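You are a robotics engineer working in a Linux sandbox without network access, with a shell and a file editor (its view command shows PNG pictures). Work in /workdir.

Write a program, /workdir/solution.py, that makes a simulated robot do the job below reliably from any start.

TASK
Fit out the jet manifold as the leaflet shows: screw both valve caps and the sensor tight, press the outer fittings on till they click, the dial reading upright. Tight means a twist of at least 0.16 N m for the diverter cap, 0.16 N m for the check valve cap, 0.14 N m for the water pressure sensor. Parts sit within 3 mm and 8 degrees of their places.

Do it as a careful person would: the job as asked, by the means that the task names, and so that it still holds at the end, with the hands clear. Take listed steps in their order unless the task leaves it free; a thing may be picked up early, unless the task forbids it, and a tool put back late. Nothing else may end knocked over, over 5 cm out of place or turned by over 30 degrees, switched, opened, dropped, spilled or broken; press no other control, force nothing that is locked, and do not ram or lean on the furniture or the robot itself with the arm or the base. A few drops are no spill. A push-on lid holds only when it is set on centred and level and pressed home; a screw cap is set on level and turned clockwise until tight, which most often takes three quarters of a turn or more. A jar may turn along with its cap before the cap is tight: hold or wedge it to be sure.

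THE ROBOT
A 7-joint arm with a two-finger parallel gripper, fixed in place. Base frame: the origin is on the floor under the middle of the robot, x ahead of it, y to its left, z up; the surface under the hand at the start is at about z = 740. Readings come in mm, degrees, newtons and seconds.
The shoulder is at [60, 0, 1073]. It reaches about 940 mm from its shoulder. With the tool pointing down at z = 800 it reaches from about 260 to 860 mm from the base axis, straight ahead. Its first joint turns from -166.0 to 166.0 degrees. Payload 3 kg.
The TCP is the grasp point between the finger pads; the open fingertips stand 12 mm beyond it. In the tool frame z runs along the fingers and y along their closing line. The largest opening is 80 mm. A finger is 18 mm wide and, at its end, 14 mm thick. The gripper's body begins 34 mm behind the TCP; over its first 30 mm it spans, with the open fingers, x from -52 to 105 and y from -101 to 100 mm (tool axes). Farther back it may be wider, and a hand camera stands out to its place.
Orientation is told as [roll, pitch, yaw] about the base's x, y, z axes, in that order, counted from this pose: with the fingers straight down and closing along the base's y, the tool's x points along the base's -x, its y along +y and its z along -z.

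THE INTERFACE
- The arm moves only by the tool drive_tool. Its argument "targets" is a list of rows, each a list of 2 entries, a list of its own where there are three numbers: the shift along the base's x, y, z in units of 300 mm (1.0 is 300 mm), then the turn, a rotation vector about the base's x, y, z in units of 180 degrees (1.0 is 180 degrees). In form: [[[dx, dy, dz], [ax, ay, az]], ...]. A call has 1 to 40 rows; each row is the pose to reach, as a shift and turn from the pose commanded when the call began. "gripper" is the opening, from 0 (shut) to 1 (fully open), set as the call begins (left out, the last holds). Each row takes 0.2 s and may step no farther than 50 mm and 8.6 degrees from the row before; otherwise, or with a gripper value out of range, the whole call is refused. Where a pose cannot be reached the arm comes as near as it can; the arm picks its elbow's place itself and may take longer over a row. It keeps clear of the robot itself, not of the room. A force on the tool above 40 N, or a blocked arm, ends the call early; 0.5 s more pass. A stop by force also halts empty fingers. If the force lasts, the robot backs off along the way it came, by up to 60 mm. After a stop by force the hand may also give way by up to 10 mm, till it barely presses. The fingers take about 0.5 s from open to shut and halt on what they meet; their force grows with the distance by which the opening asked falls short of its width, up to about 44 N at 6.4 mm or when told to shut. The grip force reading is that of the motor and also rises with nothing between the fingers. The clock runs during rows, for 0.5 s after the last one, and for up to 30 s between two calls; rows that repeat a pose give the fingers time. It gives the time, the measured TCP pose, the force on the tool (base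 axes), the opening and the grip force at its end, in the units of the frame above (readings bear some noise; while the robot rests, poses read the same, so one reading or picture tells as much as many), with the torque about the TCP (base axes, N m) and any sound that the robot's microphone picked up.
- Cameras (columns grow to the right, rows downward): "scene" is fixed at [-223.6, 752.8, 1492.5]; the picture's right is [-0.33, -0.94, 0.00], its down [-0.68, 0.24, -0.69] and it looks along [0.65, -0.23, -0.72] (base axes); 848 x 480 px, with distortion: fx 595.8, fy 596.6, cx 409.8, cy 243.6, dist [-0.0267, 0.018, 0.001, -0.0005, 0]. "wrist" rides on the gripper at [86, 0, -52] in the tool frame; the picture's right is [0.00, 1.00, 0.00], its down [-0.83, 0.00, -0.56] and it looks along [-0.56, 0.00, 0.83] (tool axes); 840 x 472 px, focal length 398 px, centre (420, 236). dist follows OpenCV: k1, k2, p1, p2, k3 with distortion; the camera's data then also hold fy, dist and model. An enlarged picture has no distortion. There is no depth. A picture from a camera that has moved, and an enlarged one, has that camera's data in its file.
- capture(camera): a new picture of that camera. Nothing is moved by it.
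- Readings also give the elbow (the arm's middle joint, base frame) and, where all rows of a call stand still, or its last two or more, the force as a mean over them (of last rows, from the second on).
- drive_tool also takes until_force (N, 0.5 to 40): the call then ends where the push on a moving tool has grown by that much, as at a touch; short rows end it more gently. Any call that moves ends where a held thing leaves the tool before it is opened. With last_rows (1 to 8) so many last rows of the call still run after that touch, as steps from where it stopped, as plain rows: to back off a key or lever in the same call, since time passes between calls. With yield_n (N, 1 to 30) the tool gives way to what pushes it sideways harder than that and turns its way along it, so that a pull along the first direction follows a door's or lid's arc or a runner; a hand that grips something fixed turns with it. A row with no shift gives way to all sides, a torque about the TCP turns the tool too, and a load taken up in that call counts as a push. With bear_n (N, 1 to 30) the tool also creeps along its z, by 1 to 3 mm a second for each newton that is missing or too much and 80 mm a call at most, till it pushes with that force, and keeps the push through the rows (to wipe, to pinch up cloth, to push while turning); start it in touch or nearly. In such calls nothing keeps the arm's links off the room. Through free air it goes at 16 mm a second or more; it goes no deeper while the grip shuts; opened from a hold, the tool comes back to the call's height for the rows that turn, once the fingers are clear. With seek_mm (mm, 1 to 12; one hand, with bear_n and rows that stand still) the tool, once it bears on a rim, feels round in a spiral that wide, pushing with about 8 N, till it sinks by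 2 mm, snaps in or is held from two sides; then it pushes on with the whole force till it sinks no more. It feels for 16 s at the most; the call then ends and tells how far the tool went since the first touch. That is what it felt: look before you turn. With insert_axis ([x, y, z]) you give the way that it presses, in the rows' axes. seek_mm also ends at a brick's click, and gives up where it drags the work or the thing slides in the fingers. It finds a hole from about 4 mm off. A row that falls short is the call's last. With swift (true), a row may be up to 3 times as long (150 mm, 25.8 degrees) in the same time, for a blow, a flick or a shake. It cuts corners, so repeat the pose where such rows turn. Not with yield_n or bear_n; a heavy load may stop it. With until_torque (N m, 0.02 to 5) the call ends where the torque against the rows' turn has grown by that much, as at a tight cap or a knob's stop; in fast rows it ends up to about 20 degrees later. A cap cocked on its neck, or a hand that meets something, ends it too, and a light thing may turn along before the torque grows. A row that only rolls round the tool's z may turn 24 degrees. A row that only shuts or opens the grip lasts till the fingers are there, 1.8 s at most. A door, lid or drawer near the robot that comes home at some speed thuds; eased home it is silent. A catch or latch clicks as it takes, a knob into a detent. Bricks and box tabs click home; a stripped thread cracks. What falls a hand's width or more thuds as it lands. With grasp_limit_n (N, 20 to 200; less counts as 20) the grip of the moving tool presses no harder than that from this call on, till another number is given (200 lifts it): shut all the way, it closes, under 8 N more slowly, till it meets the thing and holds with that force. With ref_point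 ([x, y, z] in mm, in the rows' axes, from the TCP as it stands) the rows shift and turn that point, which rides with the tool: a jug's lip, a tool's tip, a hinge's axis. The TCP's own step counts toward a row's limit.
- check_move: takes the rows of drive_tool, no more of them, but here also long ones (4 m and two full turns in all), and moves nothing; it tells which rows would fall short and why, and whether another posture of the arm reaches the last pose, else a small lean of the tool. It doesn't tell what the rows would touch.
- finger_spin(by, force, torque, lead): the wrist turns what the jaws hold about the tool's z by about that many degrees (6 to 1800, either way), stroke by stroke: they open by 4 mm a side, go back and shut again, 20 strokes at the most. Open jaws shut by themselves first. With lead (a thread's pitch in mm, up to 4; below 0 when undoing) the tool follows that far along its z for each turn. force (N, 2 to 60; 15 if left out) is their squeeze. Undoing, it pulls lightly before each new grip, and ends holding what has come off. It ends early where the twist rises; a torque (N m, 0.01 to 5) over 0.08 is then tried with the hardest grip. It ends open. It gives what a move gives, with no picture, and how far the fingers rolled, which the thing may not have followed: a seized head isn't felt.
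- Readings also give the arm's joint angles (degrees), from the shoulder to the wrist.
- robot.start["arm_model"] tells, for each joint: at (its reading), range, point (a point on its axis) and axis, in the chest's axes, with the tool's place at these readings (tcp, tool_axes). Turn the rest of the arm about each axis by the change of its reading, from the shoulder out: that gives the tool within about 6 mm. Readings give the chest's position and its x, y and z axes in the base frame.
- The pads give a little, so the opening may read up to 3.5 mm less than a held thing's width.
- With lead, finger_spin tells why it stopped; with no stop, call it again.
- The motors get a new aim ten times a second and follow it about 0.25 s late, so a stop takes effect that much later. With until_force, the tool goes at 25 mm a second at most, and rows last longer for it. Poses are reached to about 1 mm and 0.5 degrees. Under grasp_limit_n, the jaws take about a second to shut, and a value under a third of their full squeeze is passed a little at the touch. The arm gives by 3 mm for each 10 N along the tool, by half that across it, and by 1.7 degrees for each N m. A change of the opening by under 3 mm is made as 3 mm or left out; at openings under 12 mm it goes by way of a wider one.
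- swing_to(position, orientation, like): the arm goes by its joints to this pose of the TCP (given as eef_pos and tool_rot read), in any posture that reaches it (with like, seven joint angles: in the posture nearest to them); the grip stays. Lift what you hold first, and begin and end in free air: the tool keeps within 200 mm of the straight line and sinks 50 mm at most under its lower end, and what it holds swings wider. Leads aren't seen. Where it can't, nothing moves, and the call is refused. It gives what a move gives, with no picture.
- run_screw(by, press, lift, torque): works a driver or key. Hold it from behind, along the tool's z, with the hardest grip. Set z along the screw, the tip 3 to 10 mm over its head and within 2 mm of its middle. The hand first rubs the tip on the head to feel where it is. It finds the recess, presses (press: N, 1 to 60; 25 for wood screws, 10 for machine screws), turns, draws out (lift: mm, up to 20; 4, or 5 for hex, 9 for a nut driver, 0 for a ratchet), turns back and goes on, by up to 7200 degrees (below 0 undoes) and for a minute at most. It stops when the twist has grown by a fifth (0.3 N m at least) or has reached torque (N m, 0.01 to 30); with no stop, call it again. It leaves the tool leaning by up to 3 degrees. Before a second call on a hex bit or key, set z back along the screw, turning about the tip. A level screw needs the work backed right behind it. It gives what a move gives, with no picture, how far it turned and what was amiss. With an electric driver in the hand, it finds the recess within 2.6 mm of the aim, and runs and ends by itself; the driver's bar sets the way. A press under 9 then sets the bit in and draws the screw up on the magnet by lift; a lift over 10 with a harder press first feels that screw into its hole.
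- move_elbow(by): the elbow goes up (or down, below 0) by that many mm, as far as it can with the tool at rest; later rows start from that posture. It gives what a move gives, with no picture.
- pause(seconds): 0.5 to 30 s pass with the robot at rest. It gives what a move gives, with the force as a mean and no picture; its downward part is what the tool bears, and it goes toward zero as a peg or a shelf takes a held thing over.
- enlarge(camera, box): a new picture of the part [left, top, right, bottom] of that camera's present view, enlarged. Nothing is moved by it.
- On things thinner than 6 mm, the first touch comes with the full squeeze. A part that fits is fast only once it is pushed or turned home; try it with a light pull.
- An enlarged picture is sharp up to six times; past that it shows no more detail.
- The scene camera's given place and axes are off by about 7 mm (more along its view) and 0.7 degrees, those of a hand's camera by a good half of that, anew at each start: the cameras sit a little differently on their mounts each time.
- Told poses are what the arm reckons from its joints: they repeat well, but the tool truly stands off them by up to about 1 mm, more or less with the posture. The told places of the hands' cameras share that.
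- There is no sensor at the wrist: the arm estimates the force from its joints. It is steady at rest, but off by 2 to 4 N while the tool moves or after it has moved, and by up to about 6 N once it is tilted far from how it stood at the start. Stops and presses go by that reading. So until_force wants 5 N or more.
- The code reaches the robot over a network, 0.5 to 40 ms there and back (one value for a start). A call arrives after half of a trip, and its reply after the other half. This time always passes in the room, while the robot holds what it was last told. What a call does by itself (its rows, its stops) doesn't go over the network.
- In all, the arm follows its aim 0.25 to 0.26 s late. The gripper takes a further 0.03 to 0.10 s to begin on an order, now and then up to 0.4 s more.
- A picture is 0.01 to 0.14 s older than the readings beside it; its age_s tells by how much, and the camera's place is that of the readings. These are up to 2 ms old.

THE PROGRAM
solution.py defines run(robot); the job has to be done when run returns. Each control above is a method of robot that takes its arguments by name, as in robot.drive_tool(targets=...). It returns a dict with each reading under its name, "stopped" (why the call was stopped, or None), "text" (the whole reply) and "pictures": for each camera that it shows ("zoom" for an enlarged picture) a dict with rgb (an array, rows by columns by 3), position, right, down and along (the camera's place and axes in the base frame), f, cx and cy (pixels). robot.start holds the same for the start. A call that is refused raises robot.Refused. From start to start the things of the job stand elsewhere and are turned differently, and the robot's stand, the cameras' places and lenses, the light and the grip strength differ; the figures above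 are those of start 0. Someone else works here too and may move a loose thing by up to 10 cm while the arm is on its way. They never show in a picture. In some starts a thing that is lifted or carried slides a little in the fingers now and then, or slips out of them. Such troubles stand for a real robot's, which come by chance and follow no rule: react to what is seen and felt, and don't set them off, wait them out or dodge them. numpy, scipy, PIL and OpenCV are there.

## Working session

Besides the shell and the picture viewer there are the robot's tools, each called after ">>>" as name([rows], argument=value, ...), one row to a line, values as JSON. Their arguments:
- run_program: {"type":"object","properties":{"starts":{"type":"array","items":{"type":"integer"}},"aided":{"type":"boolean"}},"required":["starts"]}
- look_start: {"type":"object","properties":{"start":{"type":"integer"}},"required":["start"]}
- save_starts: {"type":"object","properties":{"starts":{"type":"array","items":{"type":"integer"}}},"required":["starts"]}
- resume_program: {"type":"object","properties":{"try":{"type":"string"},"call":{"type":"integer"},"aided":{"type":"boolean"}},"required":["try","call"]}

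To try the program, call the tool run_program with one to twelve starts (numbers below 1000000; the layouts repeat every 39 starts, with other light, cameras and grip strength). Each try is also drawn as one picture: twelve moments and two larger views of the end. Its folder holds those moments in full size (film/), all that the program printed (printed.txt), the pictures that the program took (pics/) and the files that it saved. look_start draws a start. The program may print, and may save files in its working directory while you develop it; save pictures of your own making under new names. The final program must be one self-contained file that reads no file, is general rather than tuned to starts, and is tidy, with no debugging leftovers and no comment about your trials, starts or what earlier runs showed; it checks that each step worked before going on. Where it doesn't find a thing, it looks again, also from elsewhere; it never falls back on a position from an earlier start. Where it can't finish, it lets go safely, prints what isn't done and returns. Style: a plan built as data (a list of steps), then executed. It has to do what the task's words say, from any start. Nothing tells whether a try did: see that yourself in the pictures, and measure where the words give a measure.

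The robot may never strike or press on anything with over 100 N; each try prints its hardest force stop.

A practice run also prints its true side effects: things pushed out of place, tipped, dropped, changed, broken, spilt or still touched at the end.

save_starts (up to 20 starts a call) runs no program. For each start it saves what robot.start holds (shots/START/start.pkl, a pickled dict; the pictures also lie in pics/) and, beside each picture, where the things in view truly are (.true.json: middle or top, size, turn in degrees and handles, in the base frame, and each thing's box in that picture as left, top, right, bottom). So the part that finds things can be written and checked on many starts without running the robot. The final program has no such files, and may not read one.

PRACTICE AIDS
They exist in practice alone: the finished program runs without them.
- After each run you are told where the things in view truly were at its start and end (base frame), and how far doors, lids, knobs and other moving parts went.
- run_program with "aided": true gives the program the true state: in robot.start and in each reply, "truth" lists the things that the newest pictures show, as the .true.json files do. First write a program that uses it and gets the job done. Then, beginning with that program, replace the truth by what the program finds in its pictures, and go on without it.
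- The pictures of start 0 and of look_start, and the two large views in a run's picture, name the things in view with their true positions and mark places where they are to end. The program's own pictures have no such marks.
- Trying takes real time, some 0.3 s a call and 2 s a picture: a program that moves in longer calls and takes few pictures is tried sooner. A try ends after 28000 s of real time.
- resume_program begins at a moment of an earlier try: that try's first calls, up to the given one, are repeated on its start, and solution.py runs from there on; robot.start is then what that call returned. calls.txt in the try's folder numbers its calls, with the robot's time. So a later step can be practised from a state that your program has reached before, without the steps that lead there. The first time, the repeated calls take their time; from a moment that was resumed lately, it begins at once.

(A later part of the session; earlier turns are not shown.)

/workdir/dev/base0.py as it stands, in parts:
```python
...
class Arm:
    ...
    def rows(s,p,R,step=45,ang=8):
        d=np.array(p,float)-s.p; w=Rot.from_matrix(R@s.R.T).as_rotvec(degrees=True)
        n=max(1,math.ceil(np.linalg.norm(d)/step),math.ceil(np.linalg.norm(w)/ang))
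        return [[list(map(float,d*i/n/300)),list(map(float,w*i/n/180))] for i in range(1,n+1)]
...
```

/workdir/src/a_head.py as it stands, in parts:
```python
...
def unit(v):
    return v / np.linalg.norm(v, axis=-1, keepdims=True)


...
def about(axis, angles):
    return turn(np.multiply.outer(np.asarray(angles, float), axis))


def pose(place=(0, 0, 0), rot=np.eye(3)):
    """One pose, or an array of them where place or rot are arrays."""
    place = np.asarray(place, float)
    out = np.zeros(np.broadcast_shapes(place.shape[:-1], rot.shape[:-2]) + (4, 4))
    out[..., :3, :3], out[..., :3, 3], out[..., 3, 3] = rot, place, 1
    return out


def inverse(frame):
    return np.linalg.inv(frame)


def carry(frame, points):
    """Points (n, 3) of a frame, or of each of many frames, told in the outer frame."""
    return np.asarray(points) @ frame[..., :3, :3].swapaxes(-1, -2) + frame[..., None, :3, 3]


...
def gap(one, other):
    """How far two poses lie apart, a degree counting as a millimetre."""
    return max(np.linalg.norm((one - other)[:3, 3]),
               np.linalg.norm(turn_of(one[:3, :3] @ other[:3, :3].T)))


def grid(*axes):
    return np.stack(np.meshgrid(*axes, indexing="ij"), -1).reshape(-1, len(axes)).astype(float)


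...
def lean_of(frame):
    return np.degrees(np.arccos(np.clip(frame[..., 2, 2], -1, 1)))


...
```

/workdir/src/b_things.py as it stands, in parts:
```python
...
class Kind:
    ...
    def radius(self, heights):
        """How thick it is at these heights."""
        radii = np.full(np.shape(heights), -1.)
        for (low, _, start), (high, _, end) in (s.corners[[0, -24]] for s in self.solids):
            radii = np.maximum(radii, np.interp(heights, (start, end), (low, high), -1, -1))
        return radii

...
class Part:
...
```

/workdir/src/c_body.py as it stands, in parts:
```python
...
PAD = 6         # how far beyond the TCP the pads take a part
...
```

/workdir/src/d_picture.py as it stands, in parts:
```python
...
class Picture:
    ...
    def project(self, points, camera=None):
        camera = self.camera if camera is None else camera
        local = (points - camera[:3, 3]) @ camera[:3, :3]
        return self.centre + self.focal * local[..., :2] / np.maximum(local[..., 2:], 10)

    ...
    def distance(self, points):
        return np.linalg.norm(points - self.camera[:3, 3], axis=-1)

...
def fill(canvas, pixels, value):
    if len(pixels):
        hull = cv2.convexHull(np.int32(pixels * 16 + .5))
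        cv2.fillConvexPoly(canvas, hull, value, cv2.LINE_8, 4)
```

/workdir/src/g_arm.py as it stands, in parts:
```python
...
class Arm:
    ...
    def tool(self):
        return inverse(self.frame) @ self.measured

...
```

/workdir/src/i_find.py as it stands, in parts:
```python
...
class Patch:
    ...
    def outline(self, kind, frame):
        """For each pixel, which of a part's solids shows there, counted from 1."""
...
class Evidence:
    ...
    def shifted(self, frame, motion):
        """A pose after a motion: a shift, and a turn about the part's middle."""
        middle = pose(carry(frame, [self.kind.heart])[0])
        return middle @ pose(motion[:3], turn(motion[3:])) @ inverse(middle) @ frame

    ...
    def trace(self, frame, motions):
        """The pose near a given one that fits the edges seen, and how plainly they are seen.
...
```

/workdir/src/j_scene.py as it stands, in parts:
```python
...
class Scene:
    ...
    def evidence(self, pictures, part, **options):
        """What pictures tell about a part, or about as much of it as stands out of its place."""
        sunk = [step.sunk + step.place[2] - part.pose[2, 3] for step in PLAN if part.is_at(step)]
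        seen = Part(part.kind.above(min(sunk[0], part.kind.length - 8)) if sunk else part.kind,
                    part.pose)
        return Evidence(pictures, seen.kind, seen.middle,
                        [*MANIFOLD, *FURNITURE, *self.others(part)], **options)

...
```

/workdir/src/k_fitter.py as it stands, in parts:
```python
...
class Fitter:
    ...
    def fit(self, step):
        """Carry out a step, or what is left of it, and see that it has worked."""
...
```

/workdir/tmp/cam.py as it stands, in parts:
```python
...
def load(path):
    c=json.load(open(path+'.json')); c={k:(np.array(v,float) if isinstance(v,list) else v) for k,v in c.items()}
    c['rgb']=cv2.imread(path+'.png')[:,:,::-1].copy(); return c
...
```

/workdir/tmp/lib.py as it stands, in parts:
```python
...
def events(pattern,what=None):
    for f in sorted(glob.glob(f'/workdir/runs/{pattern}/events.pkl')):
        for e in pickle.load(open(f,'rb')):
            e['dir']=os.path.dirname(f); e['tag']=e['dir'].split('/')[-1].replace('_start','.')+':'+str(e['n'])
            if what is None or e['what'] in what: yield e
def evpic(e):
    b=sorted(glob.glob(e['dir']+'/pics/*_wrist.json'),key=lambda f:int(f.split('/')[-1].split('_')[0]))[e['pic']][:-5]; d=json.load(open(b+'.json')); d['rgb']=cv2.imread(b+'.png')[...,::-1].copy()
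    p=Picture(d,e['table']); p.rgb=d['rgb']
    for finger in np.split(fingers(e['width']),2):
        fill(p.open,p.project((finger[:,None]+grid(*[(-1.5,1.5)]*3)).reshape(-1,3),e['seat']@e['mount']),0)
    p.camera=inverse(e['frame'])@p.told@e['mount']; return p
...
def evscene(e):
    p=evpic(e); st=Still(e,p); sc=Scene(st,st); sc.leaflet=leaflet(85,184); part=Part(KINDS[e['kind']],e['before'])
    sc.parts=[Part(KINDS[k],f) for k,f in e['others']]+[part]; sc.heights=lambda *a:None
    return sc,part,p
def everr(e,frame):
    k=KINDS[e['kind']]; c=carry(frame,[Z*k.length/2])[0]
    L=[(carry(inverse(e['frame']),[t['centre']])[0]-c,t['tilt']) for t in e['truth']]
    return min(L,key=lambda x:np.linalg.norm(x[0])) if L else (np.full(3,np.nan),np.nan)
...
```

View /workdir/tmp/v.png

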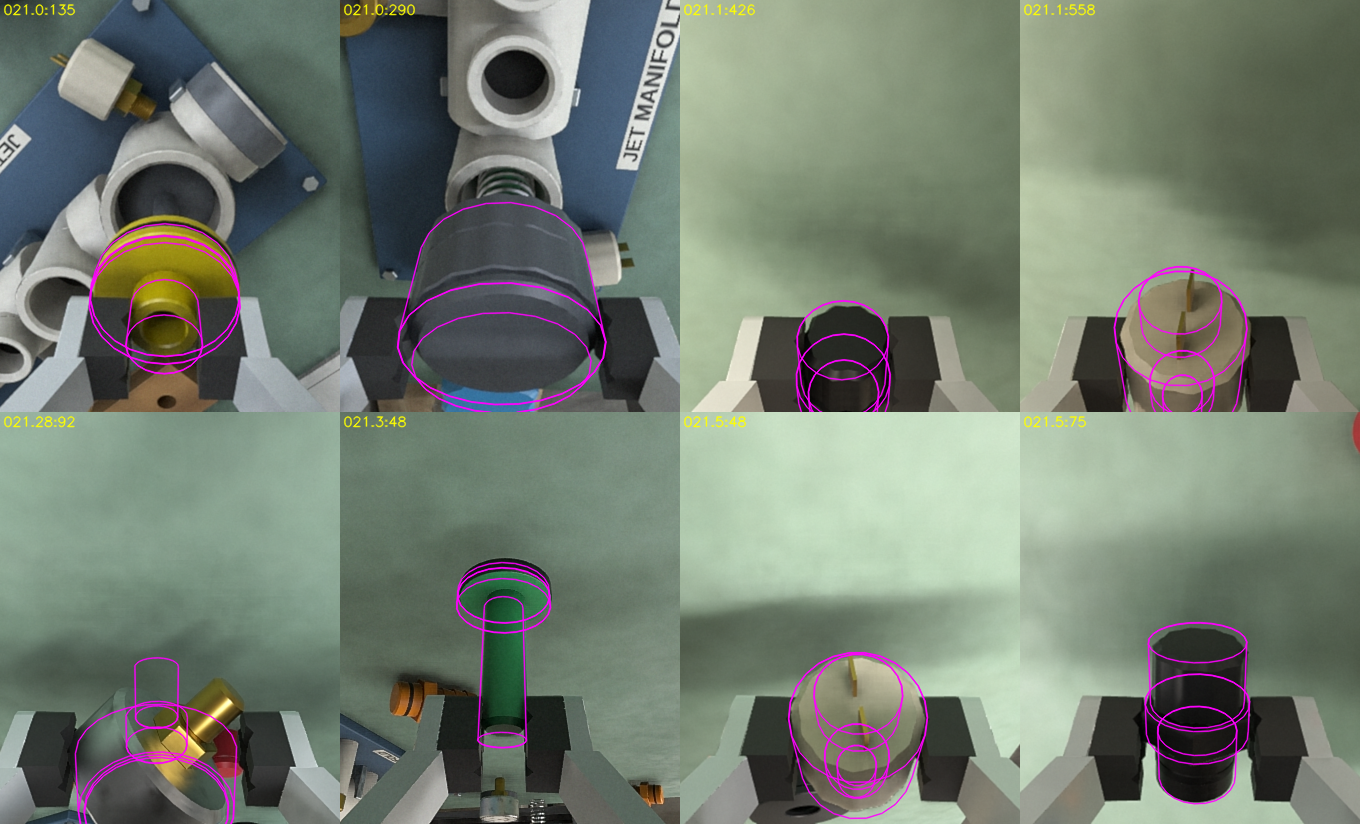

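```bash
cd /workdir; cat > tmp/v5.py <<'E'
exec(open('/workdir/tmp/lib.py').read())
rng=np.random.default_rng(0); out=[]; prev=None
for e in events(sys.argv[1]):
    first=prev and prev['what']=='reach'; prev=e
    if e['what']!='hover' or not first: continue
    err,tilt=everr(e,e['before'])
    if not np.linalg.norm(err)<3 or abs(tilt-lean_of(e['before']))>4: continue
    sc,part,p=evscene(e); tool=e['tool']; axes=np.kron(np.eye(2),tool[:3,:3].T); ev=sc.evidence([p],part,slack=25)
    M=np.diag([2,.3,2,.5,5,.5])@axes; nominal=ev.trace(part.pose,M)[0]; rows=[]
    for sim in (0,1):
        d=rng.uniform(4,9)*sim; a=np.radians(rng.uniform(-45,45)*(lean_of(tool)<160))
        assumed=ev.shifted(part.pose,-np.array([d*np.sin(a),0,d*np.cos(a),0,sim*rng.normal(0,3),0])@axes)
        starts=[(0,0)]+[(r*np.sin(t),r*np.cos(t)) for r in (4,8,12) for t in np.radians((-45,0,45))]
        res=[]
        for x,z in starts:
            f,pl=ev.trace(ev.shifted(assumed,np.array([x,0,z,0,0,0])@axes),M)
            res.append((pl,ev.fit(f),gap(f,assumed),np.linalg.norm(Part(part.kind,f).middle-Part(part.kind,nominal).middle),gap(f,nominal)))
        rows.append(res)
    out.append((e['tag'],e['kind'],gap(nominal,part.pose),np.array(rows)))
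pickle.dump(out,open(sys.argv[2],'wb'))
E
time (python3 tmp/v5.py '021_start[01]*' tmp/h1.pkl & python3 tmp/v5.py '021_start[235]*' tmp/h2.pkl; wait); cat > tmp/v6.py <<'E'
import pickle,numpy as np
out=pickle.load(open('tmp/h1.pkl','rb'))+pickle.load(open('tmp/h2.pkl','rb')); print(len(out),'nominal drift',np.percentile([o[2] for o in out],[50,90,100]).round(1))
for w in (0,.25,.5):
  for margin in (0.02,.05,.08,.12):
    fp=[];ok=miss=wrong=0
    for tag,kind,_,R in out:
        for sim in (0,1):
            r=R[sim]; m=r[:,0]+w*r[:,1]; m[1:]-=margin; k=m.argmax(); good=r[k,3]<2 and r[k,4]<6
            if sim==0:
                if not good: fp.append(kind[-5:])
            elif good: ok+=1
            elif k==0: miss+=1
            else: wrong+=1
    print(w,margin,'false',len(fp),fp[:6],'ok',ok,'miss',miss,'wrong',wrong)
print([(o[0],o[1][-5:],round(o[2],1)) for o in out if o[2]>2.5])
E
python3 tmp/v6.py
```

```text
120 nominal drift [0.8 1.6 2.4]
0 0.02 false 23 ['r cap', ' barb', 'e cap', 'r cap', 'pring', ' barb'] ok 80 miss 0 wrong 40
0 0.05 false 9 ['pring', ' barb', ' barb', ' gate', 'gland', 'ensor'] ok 77 miss 5 wrong 38
0 0.08 false 4 ['gland', 'ensor', 'opper', 'gland'] ok 67 miss 19 wrong 34
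0 0.12 false 1 ['ensor'] ok 61 miss 33 wrong 26
0.25 0.02 false 22 ['r cap', ' barb', 'e cap', 'r cap', 'pring', ' barb'] ok 82 miss 1 wrong 37
0.25 0.05 false 9 ['pring', ' barb', ' barb', ' gate', 'gland', 'ensor'] ok 79 miss 4 wrong 37
0.25 0.08 false 4 ['gland', 'ensor', 'opper', 'gland'] ok 71 miss 15 wrong 34
0.25 0.12 false 1 ['ensor'] ok 64 miss 25 wrong 31
0.5 0.02 false 26 ['r cap', ' barb', ' barb', 'e cap', 'r cap', 'pring'] ok 82 miss 0 wrong 38
0.5 0.05 false 11 ['r cap', 'pring', ' barb', ' barb', ' gate', 'ensor'] ok 80 miss 3 wrong 37
0.5 0.08 false 3 ['ensor', 'opper', 'gland'] ok 75 miss 10 wrong 35
0.5 0.12 false 1 ['ensor'] ok 65 miss 22 wrong 33
[]
real	0m39.131s
user	1m0.930s
sys	0m0.593s
```

```bash
cd /workdir; cat > tmp/v7.py <<'E'
exec(open('/workdir/tmp/lib.py').read())
def grain(picture,blur):
    """For each pixel the way that an edge runs there, as a vector at twice its angle; longer where plainer."""
    scaled=picture.shades[...,:3]/np.float32((.025,.025,.25))
    gx,gy=(cv2.Sobel(scaled,-1,*way)/8 for way in ((1,0),(0,1)))
    field=np.dstack([(gx*gx-gy*gy).sum(2),2*(gx*gy).sum(2)])
    size=np.linalg.norm(field,axis=2,keepdims=True)
    return cv2.GaussianBlur(field/(size+K)*picture.open[...,None],(0,0),blur)
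K=float(sys.argv[3]) if len(sys.argv)>3 else .05
def features(picture,part,count=250):
    field=grain(picture,.7); size=np.linalg.norm(field,axis=2)
    mask=np.zeros(size.shape,np.uint8)
    for s in part.solids: fill(mask,picture.outline(s.corners),1)
    rows,cols=np.nonzero((cv2.dilate(mask,np.ones((7,7)))>0)&(size>.45))
    pick=np.random.default_rng(0).permutation(len(rows))[:count*2]; rows,cols=rows[pick],cols[pick]
    rays=unit(np.c_[(np.c_[cols,rows]-picture.centre)/picture.focal,np.ones(len(rows))])
    depths=picture.distance(part.middle)+np.arange(-70,70,.7)
    local=carry(inverse(part.pose)@picture.camera,rays[:,None]*depths[:,None])
    out=np.hypot(local[...,0],local[...,1])-np.max([part.kind.radius(local[...,2]+d) for d in (-.7,.7)],0)
    first=np.maximum(out,0).argmin(1); hit=out[np.arange(len(out)),first]<.8
    return local[np.arange(len(out)),first][hit][:count],field[rows,cols][hit][:count]
def search(picture,points,ways,tool,grasp):
    field=grain(picture,1.2); camera=inverse(tool)@picture.camera; pts=carry(inverse(grasp),points)-Z*PAD
    ray=unit(Z*PAD-camera[:3,3]); cross=np.cross(Y,ray)
    def scores(G):
        frames=pose(Z*PAD+G[:,:1]*cross+G[:,1:2]*ray+G[:,3:4]*Y,about(Y,G[:,2]))
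        return np.concatenate([(cv2.remap(field,np.float32(picture.project(carry(f,pts),camera)),None,cv2.INTER_LINEAR)*ways).sum(2).mean(1) for f in np.array_split(frames,len(frames)//1000+1)]),frames
    G=grid(np.arange(-10,10.1,.5),range(-4,13,2),range(-18,19,2),[0]); s,_=scores(G)
    near=(np.hypot(G[:,0],G[:,1]/1.5)<1.6)&(abs(G[:,2])<3); res=[]
    for sel in (near,~near):
        g=G[sel][s[sel].argmax()]; F=g+grid((-.25,0,.25),(-1,0,1),(-1,0,1),(-.6,-.3,0,.3,.6)); v,fr=scores(F); res.append((v.max(),fr[v.argmax()][:3,3]-Z*PAD,F[v.argmax()][2]))
    return res
out=[]; prev=None
for e in events(sys.argv[1]):
    ref=prev if prev and prev['what']=='reach' else None; prev=e
    if e['what']!='hover' or not ref: continue
    t=time.time(); sc,part,p=evscene(e); q=evpic(ref); pts,ways=features(q,Part(part.kind,ref['after'])); grasp=inverse(e['before'])@e['tool']
    if len(pts)<10: print(e['tag'],'few'); continue
    res=search(p,pts,ways,e['tool'],grasp); err,tilt=everr(e,e['before'])
    out.append((e['tag'],e['kind'],len(pts),res,err@e['tool'][:3,:3],tilt-lean_of(e['before'])))
pickle.dump(out,open(sys.argv[2],'wb'))
E
cat > tmp/v8.py <<'E'
import pickle,numpy as np
np.set_printoptions(suppress=True)
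out=pickle.load(open('tmp/h1.pkl','rb'))+pickle.load(open('tmp/h2.pkl','rb')); print(len(out),'near score',np.percentile([o[3][0][0] for o in out],[0,5,50]).round(2),'pts',np.percentile([o[2] for o in out],[0,5,50]))
for tag,kind,n,(a,b),err,tilt in out:
    if b[0]>a[0]*1.02 or np.linalg.norm(err)>3: print(tag,kind[-6:],n,'near',a[0].round(2),a[1].round(1),a[2],'far',b[0].round(2),b[1].round(1),b[2],'true',err.round(1),round(tilt))
E
time (python3 tmp/v7.py '021_start[01]*' tmp/h1.pkl & python3 tmp/v7.py '021_start[235]*' tmp/h2.pkl; wait); python3 tmp/v8.py
```

```text
126 near score [-0.01  0.09  0.28] pts [250. 250. 250.]
021.0:52 topper 250 near 0.07 [ 0.5  0.6 -1. ] 0.0 far 0.07 [ 2.6  0.6 -1.5] 5.0 true [-3.  -0.5  2.6] 1
021.0:135  gland 250 near 0.32 [1.8 0.6 0.9] -3.0 far 0.42 [-1.8  0.6  6.1] 1.0 true [-0.2  0.7  5.2] 3
021.0:213 dwheel 250 near 0.07 [ 0.8 -0.6 -0.6] 1.0 far 0.1 [-8.7 -0.7  1.5] 14.0 true [ 1.3  0.9 -0.4] 0
021.0:290 ve cap 250 near 0.12 [1.8 0.3 0.9] -3.0 far 0.24 [-1.   0.5  5.6] 0.0 true [-1.6 -0.3  6.3] 0
021.1:426 topper 250 near 0.12 [-1.2  0.6 -0.1] -1.0 far 0.12 [-2.9  0.5  1. ] -1.0 true [2.4 0.3 0.5] 0
021.14:577 e barb 250 near 0.32 [ 1.1  0.6 -0.2] 0.0 far 0.33 [5.2 0.6 8.6] 16.0 true [ 1.7 -0.3  0.2] -1
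021.22:48 r gate 250 near 0.03 [1.5 0.6 0.5] 2.0 far 0.04 [-4.7 -0.2  7.6] -4.0 true [ 0.2  0.2 -0.1] 1
021.22:245 dwheel 250 near 0.07 [-0.6 -0.6  0.9] 0.0 far 0.09 [-8.2  0.1 11.5] 16.0 true [0.5 0.3 0.1] 0
021.28:70 e barb 250 near 0.23 [-2.5 -0.7  1.7] 1.0 far 0.27 [-8.4 -0.9  7.2] 13.0 true [-0.2  1.3  0.4] -1
021.28:92  gauge 250 near -0.01 [-0.1  0.6  1.6] 3.0 far 0.05 [7.9 0.4 2.7] -3.0 true [-1.4  6.3  0.3] 7
021.28:518 topper 250 near 0.05 [-0.2  0.3 -2. ] 3.0 far 0.19 [-6.6  0.6 -7.9] 7.0 true [-3.5 -0.3 -9.5] 25
021.28:711  gauge 250 near 0.1 [ 2.2 -0.5 -2.1] 3.0 far 0.12 [-0.7 -0.3 -1. ] 18.0 true [0.1 0.  0.4] 1
021.3:48 poppet 250 near 0.23 [1.  0.6 1.4] 3.0 far 0.24 [3.2 0.6 2.6] -5.0 true [2.5 0.  2.2] 0
021.3:309  gland 250 near 0.21 [-2.3  0.3  2. ] -1.0 far 0.22 [-4.9 -0.4  5.2] 1.0 true [0.5 0.1 2.8] 0
021.5:197  gland 250 near 0.22 [-0.7 -0.6  0.8] -2.0 far 0.23 [-5.3  0.4  6.3] 0.0 true [-0.8 -0.2  2.5] 0
021.5:540 poppet 250 near 0.31 [-0.1  0.6 -0.2] 0.0 far 0.34 [ 2.   0.7 11.2] -19.0 true [ 1.4 -0.1 -1.1] 1
real	0m34.145s
user	0m51.509s
sys	0m0.651s
```

```bash
cd /workdir; ls; wc -l src/*.py dev/*.py
```

```text
dev
pics
runs
shots
solution.py
src
start0
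tmp
    96 src/a_head.py
   188 src/b_things.py
   140 src/c_body.py
   118 src/d_picture.py
   144 src/e_planner.py
   129 src/f_locate.py
   114 src/g_arm.py
    57 src/h_eyes.py
   255 src/i_find.py
   133 src/j_scene.py
   340 src/k_fitter.py
    39 dev/base0.py
    31 dev/e1.py
    42 dev/e2.py
    19 dev/e3.py
    15 dev/e4.py
    36 dev/exp_arm.py
    46 dev/exp_m.py
    12 dev/head0.py
    47 dev/kin.py
    46 dev/log.py
    22 dev/s1.py
  2069 total
```

```bash
cd /workdir; cat src/a_head.py src/b_things.py src/c_body.py
```

```text
"""Fit out the jet manifold.

The manifold is found in the pictures and gives the frame that all else is told in: origin on
the table under the diverter valve, x along the pipe, y towards the leaflet, z up; mm and
degrees. Poses are 4 x 4 matrices. A part's own frame has its foot at the origin and z along
its axis. PLAN lists the steps; Fitter carries them out.
"""
import math
from collections import namedtuple
from contextlib import suppress
from dataclasses import dataclass, replace
from functools import cached_property, partial

import cv2
import numpy as np
from scipy.ndimage import gaussian_filter1d
from scipy.optimize import least_squares
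from scipy.spatial.transform import Rotation

cv2.setNumThreads(1)


# ---------------------------------------------------------------- geometry

X, Y, Z = np.eye(3)
DOWN = np.diag([-1., 1., -1.])


def unit(v):
    return v / np.linalg.norm(v, axis=-1, keepdims=True)


def wrap(angle, period=360):
    return (angle + period / 2) % period - period / 2


def turn(vector):
    return Rotation.from_rotvec(vector, degrees=True).as_matrix()


def turn_of(rot):
    return Rotation.from_matrix(rot).as_rotvec(degrees=True)


def about(axis, angles):
    return turn(np.multiply.outer(np.asarray(angles, float), axis))


def pose(place=(0, 0, 0), rot=np.eye(3)):
    """One pose, or an array of them where place or rot are arrays."""
    place = np.asarray(place, float)
    out = np.zeros(np.broadcast_shapes(place.shape[:-1], rot.shape[:-2]) + (4, 4))
    out[..., :3, :3], out[..., :3, 3], out[..., 3, 3] = rot, place, 1
    return out


def inverse(frame):
    return np.linalg.inv(frame)


def carry(frame, points):
    """Points (n, 3) of a frame, or of each of many frames, told in the outer frame."""
    return np.asarray(points) @ frame[..., :3, :3].swapaxes(-1, -2) + frame[..., None, :3, 3]


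def raised(frame, by):
    return pose(np.multiply.outer(np.asarray(by, float), Z)) @ frame


def gap(one, other):
    """How far two poses lie apart, a degree counting as a millimetre."""
    return max(np.linalg.norm((one - other)[:3, 3]),
               np.linalg.norm(turn_of(one[:3, :3] @ other[:3, :3].T)))


def grid(*axes):
    return np.stack(np.meshgrid(*axes, indexing="ij"), -1).reshape(-1, len(axes)).astype(float)


def circle(radius, height, count=24):
    angles = np.linspace(0, 2 * np.pi, count, endpoint=False)
    return np.c_[radius * np.cos(angles), radius * np.sin(angles), np.full(count, height)]


def lean_of(frame):
    return np.degrees(np.arccos(np.clip(frame[..., 2, 2], -1, 1)))


def lies(frame):
    return 20 < lean_of(frame) < 160


def heading_of(vector):
    return np.degrees(np.arctan2(vector[..., 1], vector[..., 0]))


# ---------------------------------------------------------------- the things

Solid = namedtuple("Solid", "corners colour")


def drum(low, high, radius, colour, top=None):
    return Solid(np.vstack([circle(radius, low), circle(top or radius, high)]), colour)


def block(xs, ys, zs, colour):
    return Solid(grid(xs, ys, zs), colour)


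def moved(solids, frame):
    return [Solid(carry(frame, s.corners), s.colour) for s in solids]


def post(x, y, *drums):
    return moved(drums, pose([x, y, 0]))


# What shows how a part is turned: points on it and off it, and the channel where they differ.
Mark = namedtuple("Mark", "on off channel")
CROSS_HOLE = Mark(*(np.c_[x, np.sqrt(20.5 ** 2 - x ** 2), z + 20]
                    for x, z, _ in (circle(10.8, 0).T, circle(13.2, 0).T)), 2)
NOTCH = Mark(grid((17.5, 18.3), (-1.5, 0, 1.5), [22]), grid((12, 13), (-1.5, 0, 1.5), [22]), 1)
NEEDLE = Mark(np.linspace((-3.5, -3.5, 40), (-10, -10, 40), 10), circle(18, 40, 10), 0)


@dataclass(frozen=True, eq=False)
class Kind:
    name: str
    solids: tuple
    grips: tuple            # (height, radius) where the pads may hold it, the usual one first
    rests: tuple            # leans at which it rests on a level top, the usual one first
    folds: int = 0          # how often its outline repeats round its axis; 0 where it is round
    mark: Mark = None

    @cached_property
    def corners(self):
        return np.vstack([s.corners for s in self.solids])

    @cached_property
    def skin(self):
        """Points all over its sides."""
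        rings = [np.split(s.corners, 2) for s in self.solids]
        return np.vstack([ring for low, high in rings
                          for ring in np.linspace(low, high, int((high - low)[0, 2]) // 2 + 2)])

    @cached_property
    def length(self):
        return self.corners[:, 2].max()

    @cached_property
    def reach(self):
        return np.linalg.norm(self.corners - self.heart, axis=1).max()

    @cached_property
    def levels(self):
        return np.array([s.corners[:, 2].mean() for s in self.solids])

    @cached_property
    def heart(self):
        """The point on its axis that is the middle of its bulk."""
        bulks = [np.prod(np.ptp(s.corners, axis=0)) for s in self.solids]
        return Z * np.average(self.levels, weights=bulks)

    def radius(self, heights):
        """How thick it is at these heights."""
        radii = np.full(np.shape(heights), -1.)
        for (low, _, start), (high, _, end) in (s.corners[[0, -24]] for s in self.solids):
            radii = np.maximum(radii, np.interp(heights, (start, end), (low, high), -1, -1))
        return radii

    def above(self, height):
        """The same without what is lower than height."""
        ends = [(*s.corners[[0, -24]], s.colour) for s in self.solids]
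        return replace(self, solids=[drum(max(start, height), end, low, colour, high)
                                     for (low, _, start), (high, _, end), colour in ends
                                     if end > height + 1])


GATE = Kind("diverter gate", (
    drum(0, 40, 20.5, "grey"), drum(40, 65, 5, "grey"), drum(65, 77, 4, "grey")),
    ((60.5, 5), (30, 20.5)), (0, 90), 2, CROSS_HOLE)
GLAND = Kind("stem gland", (
    drum(0, 6, 20.3, None), drum(6, 9, 20, "yellow"), drum(9, 22, 9, "yellow")),
    ((17.5, 9),), (0, 125))
DIVERTER_CAP = Kind("diverter cap", (drum(0, 16, 30, "black"),), ((10, 30),), (0,))
HANDWHEEL = Kind("valve handwheel", (
    drum(0, 12.5, 10, "sky"), drum(12.5, 22, 18, "sky"), drum(22, 24, 18, "sky", 16)),
    ((16, 17.8),), (0, 180, 55), 8, NOTCH)
POPPET = Kind("check valve poppet", (
    drum(0, 2, 14.5, "black"), drum(2, 6, 14.5, "green"), drum(6, 46, 6, "green")),
    ((40, 6),), (0, 102))
SPRING = Kind("coil spring", (drum(0, 38, 10.3, "wire"),), ((32, 10.3),), (0, 90))
CHECK_CAP = Kind("check valve cap", (drum(0, 26, 24, "grey"), drum(26, 30, 24, "grey", 20)),
                 ((20, 24),), (0, 90, 180))
BARB = Kind("hose barb", (
    drum(0, 13, 9.5, "orange"), drum(13, 21.5, 12.2, "orange"), drum(21.5, 27.5, 7.3, "orange"),
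    drum(27.5, 44, 8.2, "orange"), drum(44, 52, 8.6, "orange", 7)), ((37, 8.6),), (96, 0), 6)
STOPPER = Kind("blanking stopper", (
    drum(0, 13, 9.5, "black"), drum(13, 21, 12.2, "black"), drum(21, 36, 11, "black")),
    ((33, 11),), (90, 0), 6)
GAUGE = Kind("pressure gauge", (
    drum(0, 14, 5.5, "brass"), drum(14, 22, 8, "brass"), drum(22, 39, 21, "chrome"),
    drum(39, 40, 19.5, "white")), ((34, 21),), (0, 90, 55, 180), 1, NEEDLE)
SENSOR = Kind("water pressure sensor", (
    drum(0, 10, 5.4, "brass"), drum(10, 17, 8.5, "brass"), drum(17, 42, 15, "cream"),
    drum(42, 50, 9, None)), ((31, 15),), (90, 0))
DRAIN_CAP = Kind("drain cap", (drum(0, 17, 9.5, "red"), drum(17, 19, 9.5, "red", 7.5)),
                 ((13, 9.5),), (0, 90, 180))

ALONG_X = pose([0, 0, 38], about(Y, 90))
PORTS = (108, 142, 176, 210)
GAUGE_SOCKET, SENSOR_SOCKET, NIPPLE = (125, 52), (159, -50), (210, -50)
PLATE = block((-53, 229), (-71, 71), (0, 8), "navy")
PIPE = (
    *moved([drum(-50, -39, 25, "grey"), drum(-39, -20, 24, "white"), drum(20, 50, 24, "white"),
            *(drum(x, x + 37.5, 24, "white") for x in np.arange(81, 200, 37.5))], ALONG_X),
    *post(0, 0, drum(8, 72, 26, "white")), *post(64, 0, drum(8, 72, 20, "white")),
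    *(s for x in PORTS for s in post(x, 0, drum(58, 72, 14, "white"))))
MANIFOLD = (
    *PIPE, *post(*GAUGE_SOCKET, drum(8, 46, 11, "white"), drum(46, 60, 11, "brass")),
    *post(*SENSOR_SOCKET, drum(8, 46, 11, "white"), drum(46, 56, 11, "brass")),
    *post(*NIPPLE, drum(8, 46, 11, "white"), drum(46, 60, 5.3, "brass")),
    *(block((x - 8, x + 8), (y * .4, y), (28, 45), "white")
      for x, y in (GAUGE_SOCKET, SENSOR_SOCKET, NIPPLE)))
TABLE = block((-190, 990), (-413, 375), (0, 0), "table")
LABEL = block((42, 133), (-69, -59), (8, 8.5), None)
STAND = block((96, 221), (98, 146), (0, 17), "wood")


def leaflet(x, y, heading=0, width=425):
    """A leaflet that leans back from its foot, whose middle is at x, y."""
    return moved([block((-width / 2, width / 2), (z * .68, 230), (0, z + 6), None)
                  for z in range(0, 272, 6)], pose([x, y, 0], about(Z, heading)))


FURNITURE = (
    block((-500, -211), (-264, 450), (0, 161), None),       # the bench
    block((-500, -340), (-80, 240), (0, 400), None),        # its grinder
    block((-500, 700), (375, 450), (0, 900), None),         # the wall
    *leaflet(690, 160, 0, 500),                             # the next job's leaflet
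    block((453, 583), (-52, 85), (0, 50), None),            # the next job's jig and parts
    *post(435, 14, drum(0, 42, 20, None)),
    *(s for x, y in grid((480, 556), (-20, 45)) for s in post(x, y, drum(0, 132, 6, None))),
    *post(433.5, -120, drum(0, 64, 13, None)), *post(494, -130, drum(0, 23, 16, None)),
    block((525, 700), (-200, 170), (0, 40), None))

# A step: the part, its place (x, y, height of its foot when home), the height of its foot where
# it starts to go in, how much of it is sunk out of sight, how it is made fast, the twist it needs.
Step = namedtuple("Step", "kind place entry sunk how twist", defaults=(0,))
PLAN = (
    Step(GATE, (0, 0, 20), 72, 50, "set"),
    Step(GLAND, (0, 0, 60), 97, 8, "set"),
    Step(DIVERTER_CAP, (0, 0, 60), 97, 0, "screw", twist=.16),
    Step(HANDWHEEL, (0, 0, 84), 97, 0, "press"),
    Step(POPPET, (64, 0, 38), 72, 30, "set"),
    Step(SPRING, (64, 0, 44), 84, 24, "set"),
    Step(CHECK_CAP, (64, 0, 60), 84, 0, "screw", twist=.16),
    Step(BARB, (PORTS[0], 0, 58), 72, 13, "press"),
    Step(BARB, (PORTS[1], 0, 58), 72, 13, "press"),
    Step(STOPPER, (PORTS[2], 0, 58), 72, 13, "press"),
    Step(BARB, (PORTS[3], 0, 58), 72, 13, "press"),
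    Step(GAUGE, (*GAUGE_SOCKET, 46), 60, 14, "press"),
    Step(SENSOR, (*SENSOR_SOCKET, 46), 56, 10, "screw", twist=.14),
    Step(DRAIN_CAP, (*NIPPLE, 46), 60, 0, "press"))


@dataclass(eq=False)
class Part:
    kind: Kind
    pose: np.ndarray
    fitted: bool = False

    @property
    def solids(self):
        return moved(self.kind.solids, self.pose)

    @property
    def middle(self):
        return carry(self.pose, [self.kind.heart])[0]

    def is_at(self, step):
        """Whether it stands over a step's place, home or not."""
        return self.kind is step.kind and math.dist(self.pose[:2, 3], step.place[:2]) < 6 and (
            self.pose[2, 3] > step.place[2] - 6)
# ---------------------------------------------------------------- the robot's body and the room

PAD = 6         # how far beyond the TCP the pads take a part
TIP = 12        # and how far the fingertips reach
GIVE = 1.3      # how much less than a held part's width the opening reads


def shell(xs, ys, zs, spacing=8):
    """Points on the faces of a box."""
    points = grid(*(np.linspace(a, b, math.ceil((b - a) / spacing) + 1) for a, b in (xs, ys, zs)))
    return points[((points == points.min(0)) | (points == points.max(0))).any(1)]


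FINGER = np.array([(x, y, z) for z in (TIP, 6, 0, -6, -12, -17, -23, -34) for x in (-9, 0, 9)
                   for y in np.linspace(0, np.interp(-z, (6, 23), (14, 26)), 4)])
PALM = np.vstack([
    shell((-19, 19), (-101, 101), (-50, -34), 10), shell((-28, 28), (-101, 101), (-100, -62), 19),
    shell((-52, -28), (-17, 17), (-82, -44), 12),
    shell((63, 93), (-14, 14), (-65, -35), 10), shell((93, 105), (-14, 14), (-75, -48), 14),
    circle(46, -100), circle(48, -130), shell((-32, 32), (-90, -45), (-140, -110), 22)])
BALL = np.vstack([[-Z], circle(.5, -.87, 8), circle(.87, -.5, 12), circle(1, 0, 12)])


def fingers(opening):
    finger = FINGER + Y * opening / 2
    return np.vstack([finger, finger * [1, -1, 1]])


class Kinematics:
    """The arm's joints as a product of turns, for many postures at once; in the base frame."""

    def __init__(self, start):
        model = start["arm_model"]
        chest = pose(start["chest position"], np.array(start["chest axes"], float).T)
        self.home = np.array(model["at"], float)
        self.low, self.high = np.array(model["range"], float).T
        self.points = carry(chest, model["point"])
        self.axes = unit(np.array(model["axis"]) @ chest[:3, :3].T)
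        self.tool = chest @ pose(model["tcp"], turn(turn_of(np.array(model["tool_axes"]).T)))

    def forward(self, joints):
        """Points on the joints, their axes and the tool's pose for postures (n, 7)."""
        link, points, axes = pose(np.zeros((len(joints), 3))), [], []
        for point, axis, angles in zip(self.points, self.axes, (joints - self.home).T):
            points.append(link[:, :3, :3] @ point + link[:, :3, 3])
            axes.append(link[:, :3, :3] @ axis)
            rot = about(axis, angles)
            link = link @ pose(point - rot @ point, rot)
        return np.stack(points, 1), np.stack(axes, 1), link @ self.tool

    def inverse(self, tools, seed=None):
        """Elbow-up postures for tool poses (n, 4, 4), and which of the poses they reach."""
        joints = np.tile([0., 30, 0, 110, 0, 45, 0], (len(tools), 1))
        joints[:, 0] = heading_of(tools[:, :3, 3] - self.points[0])
        joints[:, 6] = wrap(joints[:, 0] - heading_of(tools[:, :3, 1]) + 135) - 45
        if seed is not None:
            joints[:] = seed
        spare = np.array([6, 6, 6, 3, 6, 8, 6])
        for k in range(40):
            points, axes, now = self.forward(joints)
            miss = np.hstack([(tools - now)[:, :3, 3] / 300, np.radians(turn_of(
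                tools[:, :3, :3] @ now[:, :3, :3].swapaxes(1, 2)))])
            slope = np.concatenate([np.cross(axes, now[:, None, :3, 3] - points) / 300, axes], 2)
            solve = slope @ np.linalg.inv(slope.swapaxes(1, 2) @ slope + 1e-3 * np.eye(6))
            wish = np.radians(joints) * [0, 0, -.5, 0, -.25, 0, 0] * (k < 30)
            left = miss - np.einsum("nji,nj->ni", slope, wish)
            step = np.degrees(wish + np.einsum("nji,ni->nj", solve, left))
            step /= np.maximum(1, abs(step).max(1, keepdims=True) / 15)
            joints = np.clip(joints + step, self.low + spare, self.high - spare)
        return joints, np.linalg.norm(miss, axis=1) < 2e-3

    def links(self, joints):
        """Points on the undersides of wrist and forearm."""
        points, _, tool = self.forward(joints)
        elbow, wrist = points[:, 3], points[:, 4]
        balls = [(tool[:, :3, 3] - tool[:, :3, 2] * 200, 52), (wrist, 72),
                 *((wrist + (elbow - wrist) * share, 65) for share in (.25, .5, .75))]
        return np.concatenate([centre[:, None] + BALL * radius for centre, radius in balls], 1)


class Heights:
    """How high all that stands in the room reaches, on a millimetre grid, with growing margins."""

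    MARGINS = (1.5, 3, 6, 10, 16)
    CORNER, SIZE = np.array([-480, -560]), np.array([1160, 1000])

    def __init__(self, solids):
        slices = []
        for solid in (*MANIFOLD, *FURNITURE, *solids):
            heights = solid.corners[:, 2]
            levels = np.unique(heights.round(1))
            levels = levels[np.linspace(0, len(levels) - 1, 5).round().astype(int)]
            slices += [(top, solid.corners[heights >= low - .1, :2])
                       for low, top in zip(levels, levels[1:]) if top > low]
        slices.sort(key=lambda s: s[0])
        outlines = [cv2.convexHull(np.int32((s[1] - self.CORNER) * 16)) for s in slices]
        self.maps = np.full((len(self.MARGINS), *self.SIZE[::-1]), 15, np.int16)
        for tenths, margin in zip(self.maps, self.MARGINS):
            low, high = np.int32(PLATE.corners[[0, -1], :2] - self.CORNER + [[-margin], [margin]])
            tenths[low[1]:high[1] + 1, low[0]:high[0] + 1] = 95
            for (top, _), outline in zip(slices, outlines):
                height = int((top + margin) * 10)
                cv2.fillConvexPoly(tenths, outline, height, cv2.LINE_8, 4)
                cv2.polylines(tenths, [outline], True, height, int(2 * margin - 1), cv2.LINE_8, 4)

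    def room(self, points):
        """The widest margin that each set of points (n, m, 3) keeps; 0 where it has none."""
        cells = np.clip(np.rint(points[..., :2] - self.CORNER), 0, self.SIZE - 1).astype(np.int32)
        cells, tenths = cells[..., 1] * self.SIZE[0] + cells[..., 0], points[..., 2] * 10
        room, clear = np.zeros(len(points)), np.arange(len(points))
        for heights, margin in zip(self.maps, self.MARGINS):
            clear = clear[(tenths[clear] >= heights.ravel()[cells[clear]]).all(1)]
            room[clear] = margin
        return room

    def risk(self, tools, opening):
        """What it costs to put the hand at these poses; infinite where it would touch."""
        levels = (0, *self.MARGINS)
        risk = np.concatenate([
            np.interp(self.room(carry(some, fingers(opening))), levels, (1e3, 3, 1.2, .4, .1, 0))
            + np.interp(self.room(carry(some, PALM)), levels, (1e3, 1e3, 4, 1.5, .5, 0))
            for some in np.array_split(tools, len(tools) // 300 + 1)])
        return np.where(risk < 1e3, risk, np.inf)


def rested(kind, frame):
    """A part's pose, raised or lowered till it touches the table, the plate or the stand."""
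    points = carry(frame, kind.skin)
    floors = np.zeros(len(points))
    in_hole = (np.hypot(*kind.skin.T[:2]) < 6) & (lean_of(frame) < 20)
    for top, borne in ((PLATE, True), (STAND, ~in_hole)):
        low, high = top.corners[[0, -1]]
        floors[((points > low + 2) & (points < high - 2))[:, :2].all(1) & borne] = high[2]
    return raised(frame, (floors - points[:, 2]).max())


def resting(kind, x, y, heading, lean):
    """The pose of a part that rests with its middle over x, y and its top towards heading."""
    rot = about(Z, heading) @ about(Y, lean) @ about(Z, 90)
    return rested(kind, pose([x, y, 0] - rot @ kind.heart, rot))
```

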